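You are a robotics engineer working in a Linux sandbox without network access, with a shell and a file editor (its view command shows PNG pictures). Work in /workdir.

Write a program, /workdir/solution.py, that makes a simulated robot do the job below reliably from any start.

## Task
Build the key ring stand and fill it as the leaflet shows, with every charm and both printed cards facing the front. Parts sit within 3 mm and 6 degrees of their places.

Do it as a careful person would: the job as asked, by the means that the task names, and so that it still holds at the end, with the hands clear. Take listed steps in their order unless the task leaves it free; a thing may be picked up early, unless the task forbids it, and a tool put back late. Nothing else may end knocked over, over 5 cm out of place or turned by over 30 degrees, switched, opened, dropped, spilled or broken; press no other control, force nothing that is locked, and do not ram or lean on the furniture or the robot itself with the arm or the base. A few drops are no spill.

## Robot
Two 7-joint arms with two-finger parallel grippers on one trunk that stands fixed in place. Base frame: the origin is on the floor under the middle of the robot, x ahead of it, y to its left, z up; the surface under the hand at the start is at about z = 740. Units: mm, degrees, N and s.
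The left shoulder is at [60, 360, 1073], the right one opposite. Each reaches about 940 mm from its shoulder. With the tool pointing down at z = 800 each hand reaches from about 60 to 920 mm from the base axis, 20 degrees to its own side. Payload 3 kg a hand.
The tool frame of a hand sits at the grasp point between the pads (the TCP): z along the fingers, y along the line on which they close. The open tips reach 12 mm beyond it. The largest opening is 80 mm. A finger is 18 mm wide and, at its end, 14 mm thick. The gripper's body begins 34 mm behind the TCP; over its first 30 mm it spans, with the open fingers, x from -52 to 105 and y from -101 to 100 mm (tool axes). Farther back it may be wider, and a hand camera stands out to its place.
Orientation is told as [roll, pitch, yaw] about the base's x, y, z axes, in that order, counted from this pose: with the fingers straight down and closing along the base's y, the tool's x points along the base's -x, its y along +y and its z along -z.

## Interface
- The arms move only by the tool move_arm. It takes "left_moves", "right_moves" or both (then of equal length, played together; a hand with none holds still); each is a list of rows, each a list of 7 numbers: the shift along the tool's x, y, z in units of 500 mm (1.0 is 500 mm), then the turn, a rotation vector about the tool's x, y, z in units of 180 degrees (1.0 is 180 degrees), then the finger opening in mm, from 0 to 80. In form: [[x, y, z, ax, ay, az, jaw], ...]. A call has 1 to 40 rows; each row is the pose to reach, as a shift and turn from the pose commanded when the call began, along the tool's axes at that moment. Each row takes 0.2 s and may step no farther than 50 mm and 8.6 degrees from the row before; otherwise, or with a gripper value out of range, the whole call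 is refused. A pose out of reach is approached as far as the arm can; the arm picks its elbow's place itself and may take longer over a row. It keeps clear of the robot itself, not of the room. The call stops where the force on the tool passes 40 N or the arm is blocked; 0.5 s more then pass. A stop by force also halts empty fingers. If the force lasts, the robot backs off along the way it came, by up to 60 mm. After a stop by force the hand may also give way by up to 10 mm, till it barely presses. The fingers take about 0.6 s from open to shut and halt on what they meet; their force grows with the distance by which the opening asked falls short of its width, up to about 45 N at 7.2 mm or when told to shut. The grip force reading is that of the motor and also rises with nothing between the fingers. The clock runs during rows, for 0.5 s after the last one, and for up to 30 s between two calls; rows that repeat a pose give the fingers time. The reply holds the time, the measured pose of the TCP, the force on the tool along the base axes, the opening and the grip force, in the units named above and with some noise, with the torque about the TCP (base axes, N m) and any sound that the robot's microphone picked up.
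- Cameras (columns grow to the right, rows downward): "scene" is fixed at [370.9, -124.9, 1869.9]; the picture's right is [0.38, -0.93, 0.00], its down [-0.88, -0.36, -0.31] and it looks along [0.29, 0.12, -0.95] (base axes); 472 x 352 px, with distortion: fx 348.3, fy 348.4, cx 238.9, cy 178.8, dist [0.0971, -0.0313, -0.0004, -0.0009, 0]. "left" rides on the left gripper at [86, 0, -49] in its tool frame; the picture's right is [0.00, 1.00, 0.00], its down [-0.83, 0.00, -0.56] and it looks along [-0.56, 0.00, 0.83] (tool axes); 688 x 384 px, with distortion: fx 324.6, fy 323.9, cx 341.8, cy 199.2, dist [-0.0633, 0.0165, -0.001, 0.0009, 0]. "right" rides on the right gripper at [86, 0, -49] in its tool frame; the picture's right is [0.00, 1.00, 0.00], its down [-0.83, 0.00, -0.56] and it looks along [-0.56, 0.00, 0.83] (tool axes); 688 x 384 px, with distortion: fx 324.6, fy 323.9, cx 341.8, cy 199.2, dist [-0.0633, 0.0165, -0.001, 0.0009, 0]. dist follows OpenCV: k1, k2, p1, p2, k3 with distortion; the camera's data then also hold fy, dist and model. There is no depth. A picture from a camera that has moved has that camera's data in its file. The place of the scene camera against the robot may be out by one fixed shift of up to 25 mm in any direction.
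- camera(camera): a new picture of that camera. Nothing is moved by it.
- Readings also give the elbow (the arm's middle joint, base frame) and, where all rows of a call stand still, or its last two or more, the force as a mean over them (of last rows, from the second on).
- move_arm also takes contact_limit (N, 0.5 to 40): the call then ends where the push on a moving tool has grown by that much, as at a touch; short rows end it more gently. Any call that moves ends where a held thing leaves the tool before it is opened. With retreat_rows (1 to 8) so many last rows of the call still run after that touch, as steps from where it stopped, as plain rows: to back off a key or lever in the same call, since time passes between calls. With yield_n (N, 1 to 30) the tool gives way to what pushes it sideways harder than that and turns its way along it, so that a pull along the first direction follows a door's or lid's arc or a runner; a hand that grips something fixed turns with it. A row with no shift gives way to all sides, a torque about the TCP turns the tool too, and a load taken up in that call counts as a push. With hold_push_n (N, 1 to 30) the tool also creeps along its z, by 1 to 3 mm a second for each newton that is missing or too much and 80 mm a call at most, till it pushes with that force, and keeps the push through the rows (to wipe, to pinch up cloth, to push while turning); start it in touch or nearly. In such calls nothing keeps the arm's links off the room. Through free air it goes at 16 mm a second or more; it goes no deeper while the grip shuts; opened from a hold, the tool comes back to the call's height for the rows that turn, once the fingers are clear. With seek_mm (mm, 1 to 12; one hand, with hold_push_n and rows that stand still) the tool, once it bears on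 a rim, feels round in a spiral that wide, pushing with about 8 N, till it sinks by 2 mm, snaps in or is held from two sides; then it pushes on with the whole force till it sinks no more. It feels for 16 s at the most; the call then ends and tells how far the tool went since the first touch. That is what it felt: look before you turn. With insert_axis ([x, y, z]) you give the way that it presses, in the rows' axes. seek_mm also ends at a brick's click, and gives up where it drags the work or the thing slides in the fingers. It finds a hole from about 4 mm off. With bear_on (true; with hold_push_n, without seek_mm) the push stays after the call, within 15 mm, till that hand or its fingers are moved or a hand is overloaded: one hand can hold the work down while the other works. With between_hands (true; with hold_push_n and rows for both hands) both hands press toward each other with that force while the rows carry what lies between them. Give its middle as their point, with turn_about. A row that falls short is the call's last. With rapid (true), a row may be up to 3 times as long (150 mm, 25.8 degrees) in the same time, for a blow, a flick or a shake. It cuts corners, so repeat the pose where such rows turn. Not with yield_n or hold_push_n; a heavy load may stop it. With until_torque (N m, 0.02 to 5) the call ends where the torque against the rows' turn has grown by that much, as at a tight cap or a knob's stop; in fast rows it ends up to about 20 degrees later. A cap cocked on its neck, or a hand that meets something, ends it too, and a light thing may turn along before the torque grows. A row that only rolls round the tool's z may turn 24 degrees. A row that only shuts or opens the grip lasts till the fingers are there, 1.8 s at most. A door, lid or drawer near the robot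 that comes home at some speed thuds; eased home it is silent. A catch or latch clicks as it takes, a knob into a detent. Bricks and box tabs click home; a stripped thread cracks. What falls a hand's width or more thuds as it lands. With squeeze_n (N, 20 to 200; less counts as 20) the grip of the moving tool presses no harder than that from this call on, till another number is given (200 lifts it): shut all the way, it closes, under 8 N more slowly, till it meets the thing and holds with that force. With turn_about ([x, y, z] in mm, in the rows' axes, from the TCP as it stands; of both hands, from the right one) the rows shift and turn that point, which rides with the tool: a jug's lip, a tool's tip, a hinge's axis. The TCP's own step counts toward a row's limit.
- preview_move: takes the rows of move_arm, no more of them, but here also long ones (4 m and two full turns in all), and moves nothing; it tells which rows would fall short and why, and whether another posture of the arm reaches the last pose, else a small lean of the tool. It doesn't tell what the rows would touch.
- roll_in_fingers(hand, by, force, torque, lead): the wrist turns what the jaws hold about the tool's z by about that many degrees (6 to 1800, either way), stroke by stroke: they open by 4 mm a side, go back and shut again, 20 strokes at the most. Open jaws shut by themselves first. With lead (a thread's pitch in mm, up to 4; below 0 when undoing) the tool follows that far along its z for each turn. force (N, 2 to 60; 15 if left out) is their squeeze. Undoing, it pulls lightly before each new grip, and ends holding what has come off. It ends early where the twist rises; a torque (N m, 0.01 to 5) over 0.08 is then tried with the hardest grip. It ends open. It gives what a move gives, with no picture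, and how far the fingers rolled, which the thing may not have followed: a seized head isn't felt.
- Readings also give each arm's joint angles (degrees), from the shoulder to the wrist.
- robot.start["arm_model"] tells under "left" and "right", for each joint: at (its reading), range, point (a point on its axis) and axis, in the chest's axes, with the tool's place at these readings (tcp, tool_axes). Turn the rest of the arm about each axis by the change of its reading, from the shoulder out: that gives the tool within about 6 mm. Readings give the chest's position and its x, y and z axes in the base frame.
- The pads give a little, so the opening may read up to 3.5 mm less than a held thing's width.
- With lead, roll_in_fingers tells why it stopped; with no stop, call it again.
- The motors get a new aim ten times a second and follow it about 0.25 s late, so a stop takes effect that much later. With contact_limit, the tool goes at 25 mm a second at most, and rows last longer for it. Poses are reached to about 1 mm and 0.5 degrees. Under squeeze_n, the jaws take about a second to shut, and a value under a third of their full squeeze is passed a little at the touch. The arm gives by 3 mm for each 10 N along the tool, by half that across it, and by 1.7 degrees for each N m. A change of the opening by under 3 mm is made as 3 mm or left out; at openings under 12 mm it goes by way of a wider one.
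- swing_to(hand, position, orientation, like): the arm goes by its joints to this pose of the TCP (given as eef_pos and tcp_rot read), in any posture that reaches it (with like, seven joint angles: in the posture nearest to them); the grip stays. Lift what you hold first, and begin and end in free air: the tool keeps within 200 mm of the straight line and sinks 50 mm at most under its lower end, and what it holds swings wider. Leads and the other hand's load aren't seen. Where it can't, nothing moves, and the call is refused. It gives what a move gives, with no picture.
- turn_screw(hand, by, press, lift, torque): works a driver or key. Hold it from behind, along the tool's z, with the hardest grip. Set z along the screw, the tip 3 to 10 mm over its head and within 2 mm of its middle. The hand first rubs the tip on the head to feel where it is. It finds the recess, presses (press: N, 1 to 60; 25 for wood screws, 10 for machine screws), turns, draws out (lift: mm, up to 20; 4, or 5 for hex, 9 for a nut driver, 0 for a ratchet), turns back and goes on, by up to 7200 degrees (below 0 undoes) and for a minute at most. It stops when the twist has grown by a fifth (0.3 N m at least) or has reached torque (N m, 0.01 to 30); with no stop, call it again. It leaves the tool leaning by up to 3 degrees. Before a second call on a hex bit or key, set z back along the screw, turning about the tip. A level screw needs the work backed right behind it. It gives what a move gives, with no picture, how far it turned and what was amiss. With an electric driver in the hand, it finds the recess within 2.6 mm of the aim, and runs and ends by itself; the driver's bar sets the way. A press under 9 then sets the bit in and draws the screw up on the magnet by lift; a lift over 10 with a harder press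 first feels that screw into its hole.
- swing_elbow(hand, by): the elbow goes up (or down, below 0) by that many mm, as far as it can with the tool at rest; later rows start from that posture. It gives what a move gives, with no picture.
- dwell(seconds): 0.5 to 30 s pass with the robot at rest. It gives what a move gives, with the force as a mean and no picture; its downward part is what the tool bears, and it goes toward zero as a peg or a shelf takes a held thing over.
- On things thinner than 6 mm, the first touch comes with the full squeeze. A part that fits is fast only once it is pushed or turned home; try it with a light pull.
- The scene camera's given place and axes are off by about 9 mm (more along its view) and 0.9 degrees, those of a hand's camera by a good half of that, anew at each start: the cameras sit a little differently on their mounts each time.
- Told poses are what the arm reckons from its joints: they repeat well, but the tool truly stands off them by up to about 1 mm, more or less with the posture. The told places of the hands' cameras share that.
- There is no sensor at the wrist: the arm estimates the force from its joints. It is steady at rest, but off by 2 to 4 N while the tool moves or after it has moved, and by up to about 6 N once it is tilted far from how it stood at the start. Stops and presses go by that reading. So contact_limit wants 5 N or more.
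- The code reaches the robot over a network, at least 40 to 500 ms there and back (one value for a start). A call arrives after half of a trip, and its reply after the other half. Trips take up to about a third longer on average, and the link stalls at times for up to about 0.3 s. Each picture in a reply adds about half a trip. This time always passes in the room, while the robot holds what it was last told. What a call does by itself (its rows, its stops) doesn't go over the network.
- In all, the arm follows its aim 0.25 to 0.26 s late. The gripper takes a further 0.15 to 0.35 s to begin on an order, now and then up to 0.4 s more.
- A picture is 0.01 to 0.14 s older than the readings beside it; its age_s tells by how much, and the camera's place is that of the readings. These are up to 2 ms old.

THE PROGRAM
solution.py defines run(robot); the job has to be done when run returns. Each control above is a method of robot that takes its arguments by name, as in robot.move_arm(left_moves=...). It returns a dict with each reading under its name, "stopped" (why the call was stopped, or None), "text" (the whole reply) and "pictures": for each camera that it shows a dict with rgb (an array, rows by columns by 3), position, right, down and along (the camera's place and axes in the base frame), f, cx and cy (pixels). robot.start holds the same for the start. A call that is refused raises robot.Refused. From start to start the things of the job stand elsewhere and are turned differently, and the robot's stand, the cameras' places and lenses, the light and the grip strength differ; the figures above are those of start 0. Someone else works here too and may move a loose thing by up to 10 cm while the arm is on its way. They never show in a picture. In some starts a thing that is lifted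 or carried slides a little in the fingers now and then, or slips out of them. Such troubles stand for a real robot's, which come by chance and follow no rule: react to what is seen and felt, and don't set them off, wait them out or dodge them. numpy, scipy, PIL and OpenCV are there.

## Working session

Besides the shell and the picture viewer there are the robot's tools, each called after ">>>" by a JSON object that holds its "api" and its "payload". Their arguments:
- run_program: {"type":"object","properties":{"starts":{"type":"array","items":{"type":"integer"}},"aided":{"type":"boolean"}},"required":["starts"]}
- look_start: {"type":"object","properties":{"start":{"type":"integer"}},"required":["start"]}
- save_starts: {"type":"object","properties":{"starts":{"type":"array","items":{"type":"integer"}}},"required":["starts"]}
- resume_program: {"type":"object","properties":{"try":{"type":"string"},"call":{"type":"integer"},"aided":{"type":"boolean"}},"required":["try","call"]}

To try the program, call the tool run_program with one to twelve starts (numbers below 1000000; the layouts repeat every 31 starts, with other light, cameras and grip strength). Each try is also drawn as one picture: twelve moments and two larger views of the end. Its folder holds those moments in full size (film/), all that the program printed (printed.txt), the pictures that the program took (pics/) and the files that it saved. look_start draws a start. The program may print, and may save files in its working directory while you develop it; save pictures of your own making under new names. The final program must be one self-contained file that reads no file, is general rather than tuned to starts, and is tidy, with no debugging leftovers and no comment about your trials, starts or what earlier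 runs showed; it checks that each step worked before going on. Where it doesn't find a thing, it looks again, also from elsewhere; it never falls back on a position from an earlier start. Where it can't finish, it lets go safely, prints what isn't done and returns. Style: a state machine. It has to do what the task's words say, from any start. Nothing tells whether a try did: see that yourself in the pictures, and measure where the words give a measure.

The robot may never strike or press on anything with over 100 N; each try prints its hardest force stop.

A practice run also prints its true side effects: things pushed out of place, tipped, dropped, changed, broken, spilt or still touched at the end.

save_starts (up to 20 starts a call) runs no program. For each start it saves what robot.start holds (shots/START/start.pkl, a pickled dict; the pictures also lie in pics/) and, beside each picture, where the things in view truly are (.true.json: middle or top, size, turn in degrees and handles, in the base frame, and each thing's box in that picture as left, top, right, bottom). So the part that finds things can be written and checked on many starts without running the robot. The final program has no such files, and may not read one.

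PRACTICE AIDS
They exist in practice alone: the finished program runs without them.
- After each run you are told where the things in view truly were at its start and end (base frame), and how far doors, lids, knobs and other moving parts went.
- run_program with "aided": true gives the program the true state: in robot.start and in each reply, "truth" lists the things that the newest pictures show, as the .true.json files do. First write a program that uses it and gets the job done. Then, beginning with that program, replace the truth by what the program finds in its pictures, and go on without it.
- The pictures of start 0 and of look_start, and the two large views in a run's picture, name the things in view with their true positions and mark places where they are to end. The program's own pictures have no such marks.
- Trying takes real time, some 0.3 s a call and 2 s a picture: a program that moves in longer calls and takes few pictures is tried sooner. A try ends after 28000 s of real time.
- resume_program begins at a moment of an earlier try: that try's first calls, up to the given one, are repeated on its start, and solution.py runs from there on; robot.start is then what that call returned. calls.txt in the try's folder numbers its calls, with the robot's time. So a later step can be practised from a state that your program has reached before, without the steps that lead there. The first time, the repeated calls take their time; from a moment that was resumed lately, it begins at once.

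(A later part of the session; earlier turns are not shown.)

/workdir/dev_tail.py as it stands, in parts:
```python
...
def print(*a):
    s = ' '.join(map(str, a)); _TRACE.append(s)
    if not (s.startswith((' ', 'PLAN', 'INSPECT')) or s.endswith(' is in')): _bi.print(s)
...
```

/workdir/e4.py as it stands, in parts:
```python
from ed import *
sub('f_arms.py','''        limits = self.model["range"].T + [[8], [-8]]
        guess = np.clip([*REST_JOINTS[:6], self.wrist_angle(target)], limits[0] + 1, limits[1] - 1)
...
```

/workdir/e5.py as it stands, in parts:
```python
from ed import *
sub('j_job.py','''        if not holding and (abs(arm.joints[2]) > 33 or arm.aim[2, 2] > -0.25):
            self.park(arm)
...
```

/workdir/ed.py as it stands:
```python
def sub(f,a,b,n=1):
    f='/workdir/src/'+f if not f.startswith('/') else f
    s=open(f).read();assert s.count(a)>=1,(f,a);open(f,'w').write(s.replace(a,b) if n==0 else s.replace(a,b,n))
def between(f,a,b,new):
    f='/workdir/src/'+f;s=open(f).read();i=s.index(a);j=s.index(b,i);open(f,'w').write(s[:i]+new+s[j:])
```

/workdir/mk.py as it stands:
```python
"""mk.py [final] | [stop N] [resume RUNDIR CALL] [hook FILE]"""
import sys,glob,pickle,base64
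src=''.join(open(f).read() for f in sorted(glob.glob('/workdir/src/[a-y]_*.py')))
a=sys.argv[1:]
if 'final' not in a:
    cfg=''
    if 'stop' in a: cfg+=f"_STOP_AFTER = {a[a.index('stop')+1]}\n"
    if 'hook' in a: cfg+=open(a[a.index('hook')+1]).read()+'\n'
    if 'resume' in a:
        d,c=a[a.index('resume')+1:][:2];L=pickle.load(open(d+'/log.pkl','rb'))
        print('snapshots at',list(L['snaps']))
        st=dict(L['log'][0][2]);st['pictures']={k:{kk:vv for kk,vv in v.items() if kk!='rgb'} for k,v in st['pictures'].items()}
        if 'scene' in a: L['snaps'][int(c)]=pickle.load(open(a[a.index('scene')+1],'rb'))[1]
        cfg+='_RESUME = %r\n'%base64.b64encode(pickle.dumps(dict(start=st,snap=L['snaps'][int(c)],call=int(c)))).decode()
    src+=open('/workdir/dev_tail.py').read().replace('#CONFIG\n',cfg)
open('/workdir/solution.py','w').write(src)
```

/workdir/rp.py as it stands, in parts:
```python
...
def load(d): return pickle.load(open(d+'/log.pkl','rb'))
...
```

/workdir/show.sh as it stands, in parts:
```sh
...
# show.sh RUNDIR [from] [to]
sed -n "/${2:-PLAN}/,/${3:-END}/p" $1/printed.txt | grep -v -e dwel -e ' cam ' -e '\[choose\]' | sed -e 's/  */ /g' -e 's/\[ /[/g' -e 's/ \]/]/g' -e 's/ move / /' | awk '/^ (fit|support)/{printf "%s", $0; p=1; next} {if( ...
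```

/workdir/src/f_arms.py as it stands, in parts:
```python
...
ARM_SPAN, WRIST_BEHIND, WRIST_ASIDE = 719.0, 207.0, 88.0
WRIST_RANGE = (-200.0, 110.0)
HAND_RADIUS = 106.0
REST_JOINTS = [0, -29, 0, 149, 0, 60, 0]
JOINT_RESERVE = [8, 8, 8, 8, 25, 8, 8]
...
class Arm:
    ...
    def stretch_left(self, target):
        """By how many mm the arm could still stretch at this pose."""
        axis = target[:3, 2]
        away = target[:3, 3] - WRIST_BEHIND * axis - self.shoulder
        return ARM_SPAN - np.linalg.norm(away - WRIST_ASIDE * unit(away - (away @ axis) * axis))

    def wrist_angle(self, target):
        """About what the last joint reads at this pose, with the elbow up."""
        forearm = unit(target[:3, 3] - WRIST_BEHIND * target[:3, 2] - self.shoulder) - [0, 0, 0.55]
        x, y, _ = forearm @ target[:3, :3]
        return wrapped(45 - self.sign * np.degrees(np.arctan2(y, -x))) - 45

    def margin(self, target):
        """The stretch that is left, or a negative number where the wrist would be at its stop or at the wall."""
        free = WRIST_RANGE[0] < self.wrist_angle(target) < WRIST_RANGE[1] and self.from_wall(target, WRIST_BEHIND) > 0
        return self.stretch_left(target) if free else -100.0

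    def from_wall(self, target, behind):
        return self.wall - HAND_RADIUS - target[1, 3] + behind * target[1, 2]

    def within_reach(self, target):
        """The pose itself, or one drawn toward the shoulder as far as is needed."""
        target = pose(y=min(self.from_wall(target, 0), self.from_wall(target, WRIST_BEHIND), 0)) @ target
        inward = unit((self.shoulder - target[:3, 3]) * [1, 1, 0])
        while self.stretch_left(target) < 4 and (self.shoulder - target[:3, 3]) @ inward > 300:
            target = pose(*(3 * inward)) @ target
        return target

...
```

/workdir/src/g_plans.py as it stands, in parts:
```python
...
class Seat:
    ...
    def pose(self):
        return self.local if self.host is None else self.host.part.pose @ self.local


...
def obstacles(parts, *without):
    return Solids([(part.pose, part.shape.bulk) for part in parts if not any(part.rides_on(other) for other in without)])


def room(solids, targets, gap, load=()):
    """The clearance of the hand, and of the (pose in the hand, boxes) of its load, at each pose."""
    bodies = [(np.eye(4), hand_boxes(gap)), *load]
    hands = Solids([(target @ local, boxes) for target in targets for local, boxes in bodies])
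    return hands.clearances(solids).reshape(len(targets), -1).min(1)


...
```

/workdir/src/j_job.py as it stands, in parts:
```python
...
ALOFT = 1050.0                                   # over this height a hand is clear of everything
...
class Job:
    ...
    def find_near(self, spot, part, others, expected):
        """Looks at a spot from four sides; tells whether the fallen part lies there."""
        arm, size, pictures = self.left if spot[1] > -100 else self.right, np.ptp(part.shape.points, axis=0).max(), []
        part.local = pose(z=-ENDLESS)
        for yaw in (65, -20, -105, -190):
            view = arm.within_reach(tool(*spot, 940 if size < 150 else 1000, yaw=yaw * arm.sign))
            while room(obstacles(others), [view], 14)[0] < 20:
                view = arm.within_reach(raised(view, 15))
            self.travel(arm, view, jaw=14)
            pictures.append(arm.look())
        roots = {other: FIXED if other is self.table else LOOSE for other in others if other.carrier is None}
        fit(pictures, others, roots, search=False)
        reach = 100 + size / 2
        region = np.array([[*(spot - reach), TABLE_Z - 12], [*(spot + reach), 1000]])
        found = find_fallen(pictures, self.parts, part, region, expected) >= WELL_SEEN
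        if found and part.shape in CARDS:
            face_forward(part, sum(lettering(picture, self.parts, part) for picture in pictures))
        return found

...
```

```bash
cd /workdir && grep -v "fit \|support\|cam \|dwel" runs/036_start109/trace.txt | cut -c1-170 | sed -n 1,75p; python - <<'E'
from rp import *
L=load('runs/036_start109')
for i,(n,k,r) in enumerate(L['log']):
    if n=='move_arm' and 'out of reach' in r['text']: print(i+185,r['left_joint angles'],r['left_elbow'],[l for l in r['text'].split('\n') if 'reach' in l])
E
```

```text
  [choose]
PLAN @185 left sign -> push [783. 238. 767.] [ 0.  0. -1.] [0. 0. 0.] [0. 0. 1.] 0
  [push]
    #186 347s move l n25 [783.6 238.6 797. ] e [ 0.5  0.4  0.  -0.4 -0.2 -0.1] F [-1.5 -0.8 -0.2] gap 0.0 30.6 
    #189 351s move l n10 [782.4 237.8 767.5] e [-0.7 -0.4  4.   0.1 -0.1 -0.3] F [-5.1  1.2  8. ] gap 0.0 30.4 
    #190 356s move l n21 [782.3 373.7 767.7] e [-0.8 -0.5  0.5  0.1 -0.1 -0.3] F [-2.  -0.7 -0.1] gap 0.0 29.8 
    #191 357s move l n4 [783.1 367.7 797.6] e [ 0.  -0.5  0.6  0.1  0.3  0.3] F [-2.   0.8 -0.6] gap 0.0 30.5 
  [recover]
    #192 360s move l n10 [782.8 452.2 941.1] e [-0.3 -1.   1.1  0.   0.  -0.1] F [-1.3 -1.1  0.3] gap 14.0 0.0 
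    #195 365s move l n12 [783.2 453.7 940.1] e [ 0.1  0.5  0.1 -0.  -0.   0.2] F [-1.3  0.4  0.3] gap 14.0 0.1 
    #198 370s move l n12 [782.8 454.  939.2] e [-0.3  0.8 -0.8  0.3 -0.1 -0.4] F [-1.7  0.   0.1] gap 14.0 0.0 
    #201 374s move l n12 [783.5 453.1 940. ] e [ 0.4 -0.1  0.  -0.2  0.   0.1] F [-1.1  0.3  0. ] gap 14.0 0.1 
      lettering [[0, 960], [0, 0], [0, 960], [0, 0]]
FOUND sign fallen [777. 452. 757.] x [-0.27  0.13  0.95] z [0.96 0.04 0.27]
  [choose]
PLAN @203 left sign -> push [777. 368. 767.] [ 0.  0. -1.] [0. 0. 0.] [0. 0. 1.] 0
  [push]
    #204 389s move l n25 [ 639.6  240.4 1060.4] e [-0.4  0.4  0.4  0.2  0.2 -0. ] F [-1.3 -0.3  0.4] gap 14.0 0.0 
    #205 391s swin l n0 [ 439.3  345.3 1059.6] e [-200.7  105.3   -0.4   -0.1   -0.2   -0. ] F [-1.8  0.4  0.5] gap 14.0 0.1 
    #206 395s move l n16 [777.  368.5 796.3] e [ 0.2  0.2 -0.7  0.   0.3 -0.1] F [-2.8 -1.2 -0.1] gap 0.0 30.1 
    #209 399s move l n10 [776.5 368.3 767.3] e [-0.3  0.   3.8 -0.  -0.1 -0.1] F [-5.8 -0.1  8.7] gap 0.0 29.9 
    #210 402s move l n9 [776.4 404.3 767.6] e [-0.4  0.   0.6 -0.  -0.1 -0.1] F [-1.9 -0.3  1.2] gap 0.0 30.0 
    #211 403s move l n4 [776.  398.2 796.8] e [-0.8 -0.1 -0.2 -0.  -0.1 -0.1] F [-1.9  0.3  1. ] gap 0.0 30.3 
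  [recover]
    #212 406s move l n10 [776.4 473.7 940.6] e [-0.4 -0.3  0.6 -0.  -0.1  0.4] F [-1.2  0.   0. ] gap 14.0 0.0 
    #215 413s move l n23 [ 669.3  456.2 1345.8] e [-0.9 -0.8  0.8  0.3 -0.1 -0.3] F [-2.3 -1.2  0.5] gap 14.0 0.1 
    #218 418s move l n12 [ 655.6  455.3 1359.7] e [ 0.2  0.6 -0.3  0.1 -0.  -0.2] F [-1.1  0.9  0.2] gap 14.0 0.0 
    #221 423s move l n12 [ 670.2  457.3 1344.3] e [ 0.   0.3 -0.7 -0.1  0.  -0.1] F [-1.  -0.7 -0.5] gap 14.0 0.0 
    #224 436s move l n33 [813.7 323.1 940.1] e [-1.2 -0.6  0.1  0.   0.1  0.1] F [-1.6  0.2  0.9] gap 14.0 0.0 
    #227 441s move l n12 [814.3 323.4 939.6] e [-0.6 -0.3 -0.4 -0.1  0.3 -0.3] F [-1.1 -0.1 -0.1] gap 14.0 0.0 
    #230 445s move l n12 [815.1 323.8 940.3] e [ 0.2  0.1  0.3  0.1 -0.1  0.2] F [-1.6 -0.4  0.3] gap 14.0 0.2 
    #233 450s move l n12 [814.9 323.8 940.5] e [ 0.   0.1  0.5 -0.  -0.2 -0.6] F [-1.2 -0.1 -0.9] gap 14.0 0.0 
    #236 462s move l n25 [ 640.5  239.4 1060.2] e [ 0.5 -0.6  0.2 -0.3 -0.1  0.1] F [-2.1 -0.2 -0.7] gap 14.0 0.0 
    #237 464s swin l n0 [ 439.6  345.3 1059.3] e [-200.4  105.3   -0.7   -0.1   -0.     0.1] F [-1.8 -0.4 -0.4] gap 14.0 0.0 
    #238 467s move r n10 [ 600.2 -399.   939.1] e [ 0.2  1.  -0.9 -0.2  0.2 -0. ] F [-1.1  0.2  0. ] gap 13.7 0.2 
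    #241 471s move r n12 [ 600.  -400.2  940.3] e [ 0.  -0.2  0.3  0.2 -0.  -0.1] F [-1.4 -0.6  0.6] gap 13.7 0.0 
    #244 476s move r n12 [ 599.9 -400.   940.2] e [-0.1  0.   0.2 -0.2  0.3  0.3] F [ 1.4 -1.3  1.4] gap 13.7 0.1 
    #247 481s move r n12 [ 600.2 -400.5  939.6] e [ 0.2 -0.5 -0.4  0.1 -0.1  0.1] F [-0.5  0.1  1.1] gap 13.7 0.1 
    #250 491s move r n25 [ 639.4 -240.2 1060.2] e [-0.6 -0.2  0.2  0.   0.1 -0.1] F [0.9 0.3 1.4] gap 13.7 0.0 
    #251 493s swin r n0 [ 439.7 -344.9 1059.8] e [-200.3 -104.9   -0.2    0.1   -0.1    0.1] F [1.6 1.2 1.2] gap 13.7 0.0 
    #252 496s move r n10 [ 600.3 -240.1  939.5] e [ 0.3 -0.1 -0.5 -0.2  0.1  0.1] F [ 0.1 -1.4  0.6] gap 13.7 0.0 
    #255 500s move r n12 [ 600.4 -240.3  940. ] e [ 0.4 -0.3  0.  -0.1  0.1 -0.1] F [-0.2  0.4  1.1] gap 13.7 0.0 
    #258 505s move r n12 [ 600.2 -240.5  940.8] e [ 0.2 -0.5  0.8 -0.  -0.   0.2] F [ 0.2 -0.3  0.6] gap 13.7 0.1 
    #261 511s move r n15 [ 639.7 -240.1 1059.9] e [-0.3 -0.1 -0.1  0.2 -0.2  0. ] F [-0.2  0.1  0.5] gap 13.7 0.1 
    #262 513s swin r n0 [ 439.8 -344.9 1060.3] e [-200.2 -104.9    0.3    0.1   -0.1    0. ] F [0.5 0.3 1.6] gap 13.7 0.0 
    #263 518s move r n25 [ 599.7 -240.7  939.1] e [-0.3 -0.7 -0.9  0.1  0.3 -0. ] F [-0.9 -0.5 -0.9] gap 13.7 0.1 
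    #266 529s move r n25 [ 640.3 -238.8 1060.2] e [ 0.3  1.2  0.2 -0.2 -0.1  0.2] F [0.2 0.3 0.5] gap 13.7 0.0 
    #267 531s swin r n0 [ 439.5 -344.9 1059.5] e [-200.5 -104.9   -0.5    0.1   -0.1    0.1] F [ 1.3 -1.2  1.1] gap 13.7 0.0 
    #268 534s move l n12 [599.4 -81.  939.6] e [-0.6 -1.  -0.4 -0.   0.2  0.2] F [-2.   0.2  0.5] gap 14.0 0.0 
    #271 539s move l n12 [600.4 -79.9 940.1] e [ 0.4  0.1  0.1  0.1 -0.1 -0.3] F [-1.4  0.4  1.1] gap 14.0 0.0 
    #274 543s move l n9 [ 639.2  240.3 1060.1] e [-0.8  0.3  0.1 -0.1 -0.1 -0.2] F [-2.  -0.1 -0.2] gap 14.0 0.1 
    #275 546s swin l n0 [ 439.9  345.  1060.3] e [-200.1  105.     0.3   -0.2    0.     0. ] F [-2.2  0.  -0.4] gap 14.0 0.0 
    #276 549s move l n15 [599.9 -79.9 938.3] e [-0.1  0.1 -1.7  0.4  0.1  0.3] F [-0.9 -0.9  0.7] gap 14.0 0.1 
    #279 554s move l n12 [600.1 -79.  939.9] e [ 0.1  1.  -0.1 -0.2 -0.2  0.1] F [-2.6 -0.3  0.7] gap 14.0 0.1 
    #282 564s move l n25 [ 640.2  239.3 1061. ] e [ 0.2 -0.7  1.  -0.1  0.1  0.1] F [-2.4 -0.6  0.3] gap 14.0 0.1 
    #283 566s swin l n0 [ 439.4  344.7 1059.9] e [-200.6  104.7   -0.1    0.     0.2   -0.2] F [-0.9 -0.8 -0.3] gap 14.0 0.0 
    #284 569s move l n10 [602.1  80.5 940.6] e [ 2.1  0.5  0.6 -0.1 -0.   0.2] F [-1.2  0.8  0.2] gap 14.0 0.1 
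    #287 574s move l n12 [599.7  80.2 939.5] e [-0.3  0.2 -0.5  0.3 -0.1  0.1] F [-2.3  0.9  0.1] gap 14.0 0.1 
    #290 577s move l n6 [ 640.4  240.4 1061. ] e [ 0.4  0.4  1.  -0.1 -0.   0.1] F [-1.6 -0.7  0. ] gap 14.0 0.0 
    #291 579s swin l n0 [ 439.7  345.1 1060. ] e [-200.3  105.1    0.     0.3   -0.    -0.1] F [-2.4  1.4 -0.5] gap 14.0 0.0 
    #292 583s move l n15 [600.8  79.2 941. ] e [ 0.8 -0.8  1.  -0.5  0.1  0.1] F [-1.8  0.4 -0.3] gap 14.0 0.0 
    #295 588s move l n12 [599.6  80.6 940.5] e [-0.4  0.6  0.5  0.1  0.3  0. ] F [-1.6 -0.1  0.8] gap 14.0 0.1 
    #298 599s move l n25 [ 639.4  240.  1059.9] e [-0.6  0.  -0.1  0.  -0.3  0. ] F [-2.2  0.1 -0.1] gap 14.0 0.1 
    #299 601s swin l n0 [ 440.   345.4 1060.1] e [-200.   105.4    0.1   -0.    -0.1   -0.2] F [-2.   0.5 -0.1] gap 14.0 0.1 
    #300 604s move l n10 [600.1 238.9 940.3] e [ 0.1 -1.1  0.3  0.   0.1  0.4] F [-1.1 -0.4  0.7] gap 14.0 0.0 
    #303 608s move l n12 [600.2 240.8 940.9] e [ 0.2  0.8  0.9  0.   0.1 -0.1] F [-0.7  0.2  0.8] gap 14.0 0.0 
    #306 613s move l n12 [600.1 239.3 940.2] e [ 0.1 -0.7  0.2 -0.   0.  -0.5] F [-2.3  0.6  0.4] gap 14.0 0.2 
    #309 618s move l n15 [ 639.7  240.4 1059. ] e [-0.3  0.4 -1.   0.2  0.2  0.3] F [-1.3  0.2 -0.7] gap 14.0 0.1 
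    #310 620s swin l n0 [ 439.7  344.2 1060.2] e [-200.3  104.2    0.2   -0.     0.1    0.1] F [-1.8 -0.2  0.1] gap 14.0 0.0 
    #311 626s move l n25 [599.9 240.4 940.1] e [-0.1  0.4  0.1  0.3 -0.1 -0.1] F [-1.6  1.1 -0.8] gap 14.0 0.1 
    #314 639s move l n33 [601.2 400.4 939.9] e [ 1.2  0.4 -0.1 -0.3 -0.3 -0.1] F [-1.9 -0.5  0.8] gap 14.0 0.1 
    #317 644s move l n12 [599.8 399.5 939.6] e [-0.2 -0.5 -0.4  0.1  0.1 -0. ] F [-2.3 -0.5  0.6] gap 14.0 0.0 
    #320 648s move l n12 [599.7 400.  939.7] e [-0.3  0.  -0.3  0.   0.1 -0.3] F [-2.8  0.1  0.2] gap 14.0 0.0 
    #323 653s move l n12 [600.5 399.7 940.1] e [ 0.5 -0.3  0.1 -0.1  0.1  0. ] F [-1.6  0.3  0. ] gap 14.0 0.1 
    #326 664s move l n25 [ 639.6  240.7 1060.8] e [-0.4  0.7  0.8  0.  -0.1  0. ] F [-2.7 -0.5  0. ] gap 14.0 0.1 
424 [-11.0, 12.6, 1.0, 25.0, -0.5, 142.3, -200.4] [207.0, 386.9, 1363.0] ['left hand out of reach, approached as far as the arm can: row 4 (row 4: the arm is stretched; short by 20.0 mm and 0.0 degrees)']
426 [-11.0, 12.6, 1.0, 25.0, -0.5, 142.4, -200.4] [207.0, 386.9, 1363.0] ['left hand out of reach, approached as far as the arm can: row 1 (row 1: the arm is stretched; short by 7.0 mm and 0.0 degrees)']
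440 [-19.8, 7.3, 12.7, 26.9, -3.3, 145.6, -199.7] [178.9, 383.9, 1376.0] ['left hand out of reach, approached as far as the arm can: row 5 (row 5: the arm is stretched; short by 10.0 mm and 0.0 degrees)']
442 [-20.0, 7.4, 12.6, 26.8, -2.8, 145.8, -199.5] [178.9, 383.9, 1376.0] ['left hand out of reach, approached as far as the arm can: row 1 (row 1: the arm is stretched; short by 7.0 mm and 0.0 degrees)']
```

```bash
cd /workdir && cat > e6.py <<'E'
from ed import *
sub('f_arms.py','''HAND_RADIUS = 106.0
''','''WRIST_RADIUS, HAND_RADIUS = 106.0, 130.0              # with room to spare
''')
sub('f_arms.py','''        free = WRIST_RANGE[0] < self.wrist_angle(target) < WRIST_RANGE[1] and self.from_wall(target, WRIST_BEHIND) > 0
        return self.stretch_left(target) if free else -100.0

    def from_wall(self, target, behind):
        return self.wall - HAND_RADIUS - target[1, 3] + behind * target[1, 2]
''','''        free = WRIST_RANGE[0] < self.wrist_angle(target) < WRIST_RANGE[1] and self.wrist_from_wall(target) > 0
        return self.stretch_left(target) if free else -100.0

    def wrist_from_wall(self, target):
        return self.wall - WRIST_RADIUS - target[1, 3] + WRIST_BEHIND * target[1, 2]
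''')
sub('f_arms.py','pose(y=min(self.from_wall(target, 0), self.from_wall(target, WRIST_BEHIND), 0)) @ target','pose(y=min(self.wall - HAND_RADIUS - target[1, 3], self.wrist_from_wall(target), 0)) @ target')
sub('j_job.py','''            while room(obstacles(others), [view], 14)[0] < 20:
''','''            while view[2, 3] < ALOFT and room(obstacles(others), [view], 14)[0] < 20:
''')
E
python e6.py; python mk.py stop 9 resume runs/028_start109 185 scene v/sc_028_start109_185.pkl; cat > tr.sh <<'E'
# tr.sh RUNDIR FROM TO: trace without vision lines
grep -v "fit \|support\|cam \|dwel" $1/trace.txt | awk -v a=$2 -v b=$3 '{ if (match($0,/#[0-9]+/)) n=substr($0,RSTART+1,RLENGTH-1)+0; if (n>=a && n<=b) print }' | sed 's/  */ /g' | cut -c1-${4:-150}
E
```

```text
snapshots at [25, 44, 55, 72, 91, 108, 127, 146, 164, 185]
```

>>> {"api": "resume_program", "payload": {"try": "028_start109", "call": 185}}

```text
start 109: the program ran to its end; ended at 801 s after 222 calls; force stops 0; side effects: none; picture: runs/037_start109/film.png
truly, at the start (base frame, mm): key ring stand base middle [735.0, -30.0, 759.0], turned -90.0 degrees; stepped side middle [795.0, -230.0, 802.0], turned -90.0 degrees; stepped side middle [795.0, -300.0, 802.0], turned -90.0 degrees; slotted rail middle [564.0, -216.0, 761.0], turned -97.0 degrees; slotted rail middle [633.0, -359.0, 761.0], turned 93.0 degrees; slotted rail middle [686.0, -325.0, 761.0], turned -90.0 degrees; carded pig key ring middle [659.0, 238.0, 791.0], turned -90.0 degrees; carded pig key ring middle [584.0, 302.0, 791.0], turned -90.0 degrees; carded pig key ring middle [734.0, 366.0, 791.0], turned -90.0 degrees; carded bear key ring middle [584.0, 174.0, 791.0], turned -90.0 degrees; carded bear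 key ring middle [734.0, 238.0, 791.0], turned -90.0 degrees; carded bear key ring middle [659.0, 366.0, 791.0], turned -90.0 degrees; carded cat key ring middle [584.0, 366.0, 791.0], turned -90.0 degrees; carded cat key ring middle [659.0, 174.0, 791.0], turned -90.0 degrees; carded cat key ring middle [734.0, 302.0, 791.0], turned -90.0 degrees; carded frog key ring middle [659.0, 302.0, 791.0], turned -90.0 degrees
truly, at the end (base frame, mm): key ring stand base middle [709.0, -2.0, 759.0], turned -92.0 degrees; stepped side middle [707.0, -87.0, 802.0], turned -91.0 degrees; stepped side middle [711.0, 83.0, 802.0], turned -91.0 degrees; slotted rail middle [661.0, 0.0, 795.0], turned -91.0 degrees; slotted rail middle [709.0, -2.0, 823.0], turned -91.0 degrees; slotted rail middle [757.0, -2.0, 851.0], turned -91.0 degrees; carded pig key ring middle [660.0, 242.0, 791.0], turned -89.0 degrees; carded pig key ring middle [657.0, 86.0, 829.0], turned -91.0 degrees; carded pig key ring middle [733.0, 371.0, 791.0], turned -89.0 degrees; carded bear key ring middle [585.0, 177.0, 791.0], turned -89.0 degrees; carded bear key ring middle [735.0, 243.0, 791.0], turned -89.0 degrees; carded bear key ring middle [658.0, 370.0, 791.0], turned -89.0 degrees; carded cat key ring middle [654.0, -28.0, 829.0], turned -91.0 degrees; carded cat key ring middle [660.0, 178.0, 791.0], turned -89.0 degrees; carded cat key ring middle [734.0, 307.0, 791.0], turned -89.0 degrees; carded frog key ring middle [659.0, 306.0, 791.0], turned -89.0 degrees
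FOUND sign fallen [776. 452. 757.] x [-0.27  0.12  0.96] z [0.96 0.06 0.26]
FOUND sign fallen [777. 469. 745.] x [-0.01  0.08  1.  ] z [1.   0.02 0.01]
FOUND sign fallen [648. 476. 741.] x [-0.01  0.    1.  ] z [ 1.   -0.01  0.01]
FOUND sign fallen [517. 475. 741.] x [-0.02  0.    1.  ] z [1.   0.   0.02]
END 800.5
```

```bash
cd /workdir && sh tr.sh runs/037_start109 250 350 | head -90
```

```text
 #250 498s move l n28 [517.1 449.2 939.4] e [-0.7 -0.8 -0.6 0. -0.2 0.2] F [-1.9 -0.6 -0.7] gap 14.0 0.1 
 #253 502s move l n12 [518. 450.2 940.5] e [ 0.2 0.2 0.5 0.1 0.2 -0.3] F [-2.1 -0.6 0.3] gap 14.0 0.2 
 #256 507s move l n12 [518. 450.2 939.6] e [ 0.2 0.2 -0.4 -0.2 0.1 0.1] F [-1.3 -0.3 1. ] gap 14.0 0.1 
 #259 512s move l n12 [517.7 450. 939.9] e [-0.1 0. -0.1 -0.1 -0.4 -0.3] F [-1.1 -0.4 1.4] gap 14.0 0.0 
 lettering [[0, 0], [0, 942], [0, 0], [0, 957]]
FOUND sign fallen [517. 475. 741.] x [-0.02 0. 1. ] z [1. 0. 0.02]
 [choose]
PLAN @261 left sign -> free [485. 457. 740.] [0.87 0.5 0.02] [ 0. 18. -16.] [ 0. -0.5 0.87] 2.0
 [pick_up]
 #262 533s move l n25 [ 640.1 240.2 1058.9] e [ 0.1 0.2 -1.1 0.3 0.2 -0. ] F [-2.4 0.2 -0.8] gap 14.0 0.0 
 #263 535s swin l n0 [ 439.7 345.1 1059.9] e [-200.3 105.1 -0.1 -0. 0.1 0.2] F [-1.2 0.3 0.2] gap 14.0 0.0 
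 #264 541s move l n20 [447.4 433.3 739.1] e [ 1.2 -1.1 -0.2 0.2 -0. -0.5] F [-2.2 -3.1 -1. ] gap 14.0 0.2 
 #267 545s move l n7 [485.6 457.5 740.3] e [ 0.4 0.6 0.2 -0.3 -0. 0.1] F [-2. -2.5 -1.7] gap 14.0 0.0 
 #268 546s move l n1 [485.6 457.6 740.4] e [ 0.4 0.7 0.3 -0.3 -0. 0.1] F [-2. -2.3 -1.2] gap 1.1 39.8 
 #269 548s move l n5 [484.9 457.6 768.2] e [-0.3 0.7 0.1 -0.3 -0. 0.1] F [-2.4 -2.8 -2.2] gap 1.1 39.3 
 [examine]
 #270 551s move l n11 [484.3 457.5 968.4] e [-0.9 0.6 0.3 -0.3 -0. 0.2] F [-1.6 -2.8 -1.5] gap 1.1 38.6 
 #271 555s swin l n0 [ 439.8 344.8 1060. ] e [ -45.4 -112.1 91.9 -81.4 47.7 45.7] F [-1.3 -1.1 0.2] gap 1.4 39.0 
 #272 557s swin l n0 [ 619.9 59.8 1110.2] e [ 180.1 -285. 50.2 -50.1 0.3 0.2] F [-1.1 -1.7 0. ] gap 1.4 39.2 
 #273 560s swin r n0 [ 620.7 -35.5 1171.1] e [180.8 310.1 111. 23.5 -23.1 87.9] F [-0.7 -0.4 -1.6] gap 37.8 0.1 
 #276 568s swin l n0 [ 620.3 59.9 1110.3] e [ 0.4 -0.1 0.3 -0.3 138.1 115.5] F [-0.9 -1.3 0.7] gap 1.4 38.3 
 lettering [[35, 240], [0, 240], [169, 234], [0, 235]]
 #279 570s move r n3 [ 621. -66.1 1222.5] e [ 0.3 -0.2 0.1 0. 0.1 -0. ] F [ 0.8 1.4 -0.1] gap 37.8 0.1 
 [regrip]
PLAN @279 right sign -> free [ 0. 13. -13.] [0. 0.26 0.97] 2.0
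 [hand_over]
 #280 574s swin r n0 [ 440.2 -344.8 1060.1] e [-180.5 -278.9 -162.3 -23.5 23.2 -87.9] F [-0.3 0.4 1.4] gap 37.8 0.1 
 #281 576s swin l n0 [ 580.4 98.5 1156.7] e [-39.8 38.5 46.5 -16.6 30.2 55.1] F [-0.2 -2.1 -0.8] gap 1.4 39.1 
 #282 578s swin r n0 [ 579.9 -99.2 1158.6] e [139.7 245.6 98.5 61.9 5.5 -65.3] F [-2. -0.8 -0.2] gap 37.8 0.1 
 #283 580s move l n6 [ 620.7 33.3 1108.8] e [-0.2 -0.6 -0.1 -0.2 -0.1 -0.4] F [-0.7 -1.9 -0.2] gap 1.4 38.7 
 #284 582s move r n4 [ 605.1 -56. 1127. ] e [ 0. 0.2 0. 0.1 -0.2 0.1] F [-0.1 0.1 -0.4] gap 13.7 0.1 
 #287 585s move r n5 [ 618. -34.2 1111.1] e [-0.3 -0.1 -0.3 0.2 -0.2 0.1] F [-1.6 -0.1 -1.6] gap 13.7 0.0 
 #288 586s move r n1 [ 618. -34.3 1111.1] e [-0.3 -0.2 -0.3 0.2 -0.2 0.1] F [-1.5 -0.1 -1.8] gap 1.1 38.3 
 #289 588s move l n1 [ 620.5 33.6 1108.9] e [ 0. -0.1 0. 0. 0. 0. ] F [-0.2 -2. 0. ] gap 14.3 0.1 
 #290 590s move l n6 [ 581.1 98.4 1157.6] e [ 0.5 -0.2 0.8 -0. -0. 0. ] F [-2.2 -2.3 -0.7] gap 14.3 0.1 
 [regrip]
PLAN @290 left sign -> sign [ 0. 10. 40.] [-0. -0.53 -0.85] 2
 [hand_over]
 #291 594s swin l n0 [ 439.8 344.9 1059.8] e [-140.8 246.3 -97. 5.2 66.2 97.3] F [-1.8 0.1 0.5] gap 14.3 0.1 
 #292 601s swin r n0 [ 620. -114.2 1129.2] e [ 1.7 -80.1 17.8 -21.9 -129.1 58.9] F [-0.5 0.2 -4. ] gap 1.1 39.1 
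 #293 604s swin l n0 [ 619.8 112.2 1116.9] e [ 180. -232.7 57.1 -60.6 -60.6 -74.4] F [-1. -2.5 1.8] gap 14.3 0.0 
 #294 606s move r n6 [ 619.2 -23.2 1120.6] e [-0.8 1.1 -0.2 0.1 0.1 -0.1] F [ 1.3 -0.5 -0.9] gap 1.1 38.9 
 #295 608s move l n4 [ 619.4 54.9 1105.7] e [ 0.1 0. 0.6 -0. -0.1 -0.3] F [ 0.3 -2.1 2.2] gap 14.3 0.1 
 #298 611s move l n5 [ 619.2 25.2 1099. ] e [-0.1 0.2 -0.2 -0.1 0.4 0.3] F [-0.7 -1.8 1.4] gap 14.3 0.1 
 #299 613s move l n1 [ 619.2 25.3 1098.9] e [-0.1 0.3 -0.3 -0.1 0.3 0.4] F [-0.1 -1.9 1.3] gap 1.4 39.1 
 #300 614s move r n1 [ 619.7 -23.6 1120.8] e [ 0. 0.1 0.1 0. -0.4 0. ] F [-0.8 0. 0.3] gap 14.3 0.0 
 #301 616s move r n6 [ 619.6 -113.8 1130.3] e [-0.7 -0.5 1.1 0. -0.4 -0.2] F [ 0. 0.7 -1.3] gap 14.3 0.1 
 [regrip]
 #302 620s swin r n0 [ 440.1 -344.6 1060.2] e [-180.2 -231.3 -69. -65.7 65.4 -71.8] F [-0.2 0.6 0.8] gap 14.3 0.0 
PLAN @302 left sign -> sign [ 0. 10. 40.] [-0. -0.53 -0.85] 2
 [set_in]
 #303 627s move l n30 [ 790.7 6.8 1011. ] e [-0.5 0.7 -0.8 -0. 0.5 0.2] F [-1.2 -0.7 0.5] gap 1.4 38.9 
 [examine]
 #306 633s move l n17 [ 639.9 239.9 1058.9] e [-0.1 -0.1 -1.1 -0.2 -0.1 -0.2] F [-1.1 -0.2 0.7] gap 1.4 38.9 
 #307 635s swin l n0 [ 620.2 59.6 1110.1] e [ -19.8 -180.4 50.1 -50. -0.2 0. ] F [-1.2 -0.8 1.3] gap 1.4 39.0 
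 #308 638s swin r n0 [ 620.7 -35.3 1170.6] e [180.6 309.3 110.4 23.6 -23.8 88.1] F [-1.2 -1.5 0.7] gap 14.3 0.1 
 #311 645s swin l n0 [ 619.9 60.1 1110.5] e [ -0.2 0.2 0.7 -0.3 137.9 115.5] F [-0.2 -1.1 0.9] gap 1.4 38.7 
 lettering [[147, 200], [0, 201], [33, 240], [0, 240]]
 #314 648s move r n3 [ 620.3 -66.4 1222.3] e [-0.4 -0.5 -0.1 -0.1 -0. 0.1] F [-0.1 0.4 -0.5] gap 14.3 0.0 
 [regrip]
 #315 651s swin r n0 [ 439.6 -345.6 1060.5] e [-181.1 -279.7 -161.9 -23.4 23.4 -88.1] F [ 0.6 -0.4 0.4] gap 14.3 0.0 
PLAN @315 left sign -> sign [-0. 9. 41.] [ 0. -0.53 -0.85] 2
 [set_in]
 #316 659s move l n37 [ 791.8 5.4 1011.8] e [ 0.3 0. -0.2 -0.2 0.1 -0.3] F [-0.7 -0.6 1.1] gap 1.4 39.3 
 #319 663s move l n3 [791.5 4.8 998.8] e [ 0.5 0.1 -0.1 -0.3 0.2 0.2] F [-1.3 -0.6 1.2] gap 1.4 38.8 
 #320 664s move l n5 [790.2 4.7 991. ] e [-0.5 0.1 0.1 -0.2 0.3 0.2] F [-1.7 -0.8 1.6] gap 1.4 38.7 
 #321 666s move l n5 [791. 4.3 985.2] e [ 0.3 -0.3 3.3 -0.1 -0.1 0.3] F [-2.1 -1.5 5.8] gap 1.4 39.0 
 #322 667s move l n1 [791. 4.2 985.2] e [ 0.3 -0.4 0.3 0. 0.1 0.2] F [-2. -1.6 3.1] gap 1.4 39.2 
 #323 668s move l n1 [790.9 5.1 984.5] e [ 0.2 0.5 -0.4 0. 0.1 0.3] F [-2. -1. 1.2] gap 14.3 0.0 
 #324 670s move l n3 [ 791.3 21.1 1010.9] e [0.3 0.7 0.5 0. 0.1 0.3] F [-2.1 -0.8 0.2] gap 14.3 0.1 
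 [check]
 #325 674s move l n18 [ 539.4 1.6 1089.6] e [-0.6 -1.3 0.5 0. 0.1 0.2] F [-0.2 -1.2 -0.9] gap 14.3 0.2 
sign is in
 [choose]
PLAN @327 left price card -> price card [ 0. 0. 29.] [ 0. 0. -1.] 2
 [take]
 #328 681s move l n23 [817.2 192. 832.4] e [ 1.1 1. 1.8 0.2 -0.1 -0.1] F [-2. -0.3 0.4] gap 14.3 0.0 
 #331 685s move l n5 [816.9 191.8 799.8] e [ 0. 0.1 -0.3 -0.2 -0.1 -0.1] F [-1.9 -0.6 0.6] gap 14.3 0.0 
 #332 686s move l n1 [816.9 191.9 799.8] e [ 0. 0.2 -0.3 -0.2 -0. -0.1] F [-2. -0.6 0.8] gap 1.1 38.9 
 #333 688s move l n5 [816.6 191.8 827.4] e [-0.3 0.1 -0.7 -0.2 -0.1 -0.1] F [-1.7 -1. -0.6] gap 1.1 39.5 
 [set_in]
 #334 692s move l n18 [621.6 -0.3 824.8] e [ 0.5 -0.6 -1.2 0. 0.1 0. ] F [-2.5 0.1 0. ] gap 1.1 39.4 
 #337 695s move l n3 [621.5 1.6 813.4] e [ 0. 0.4 0.4 0.1 -0.2 0.1] F [-1.9 0.8 0.7] gap 1.1 38.8 
 #338 697s move l n5 [621. 0.9 805.1] e [-0.5 -0.1 0.1 0.1 -0.2 0.1] F [-1.7 0.7 0.8] gap 1.1 39.0 
 #339 698s move l n1 [621. 0.9 804. ] e [-0.5 -0.1 -0.5 0.1 -0.2 0.1] F [-1.7 0.4 0.6] gap 1.1 39.2 
 #340 699s move l n1 [621. 1. 804.1] e [-0.5 0. 0.4 0.1 -0.2 0.1] F [-1.9 0.4 0.7] gap 1.1 39.9 
 #341 700s move l n1 [621. 1. 804.1] e [-0.5 0. 0.4 0.1 -0.2 0.1] F [-1.8 0.4 0.7] gap 14.0 0.1 
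 #342 702s move l n3 [621.3 1.2 833.7] e [-0.3 0.2 0. 0.1 -0.2 0.1] F [-2. 0.6 0.2] gap 14.0 0.0 
 [check]
 #343 705s move l n16 [539.5 2.8 998.7] e [-0.1 -0.4 -0.3 -0.2 -0.2 0.2] F [-1.5 -0.9 -1.3] gap 14.0 0.1 
```

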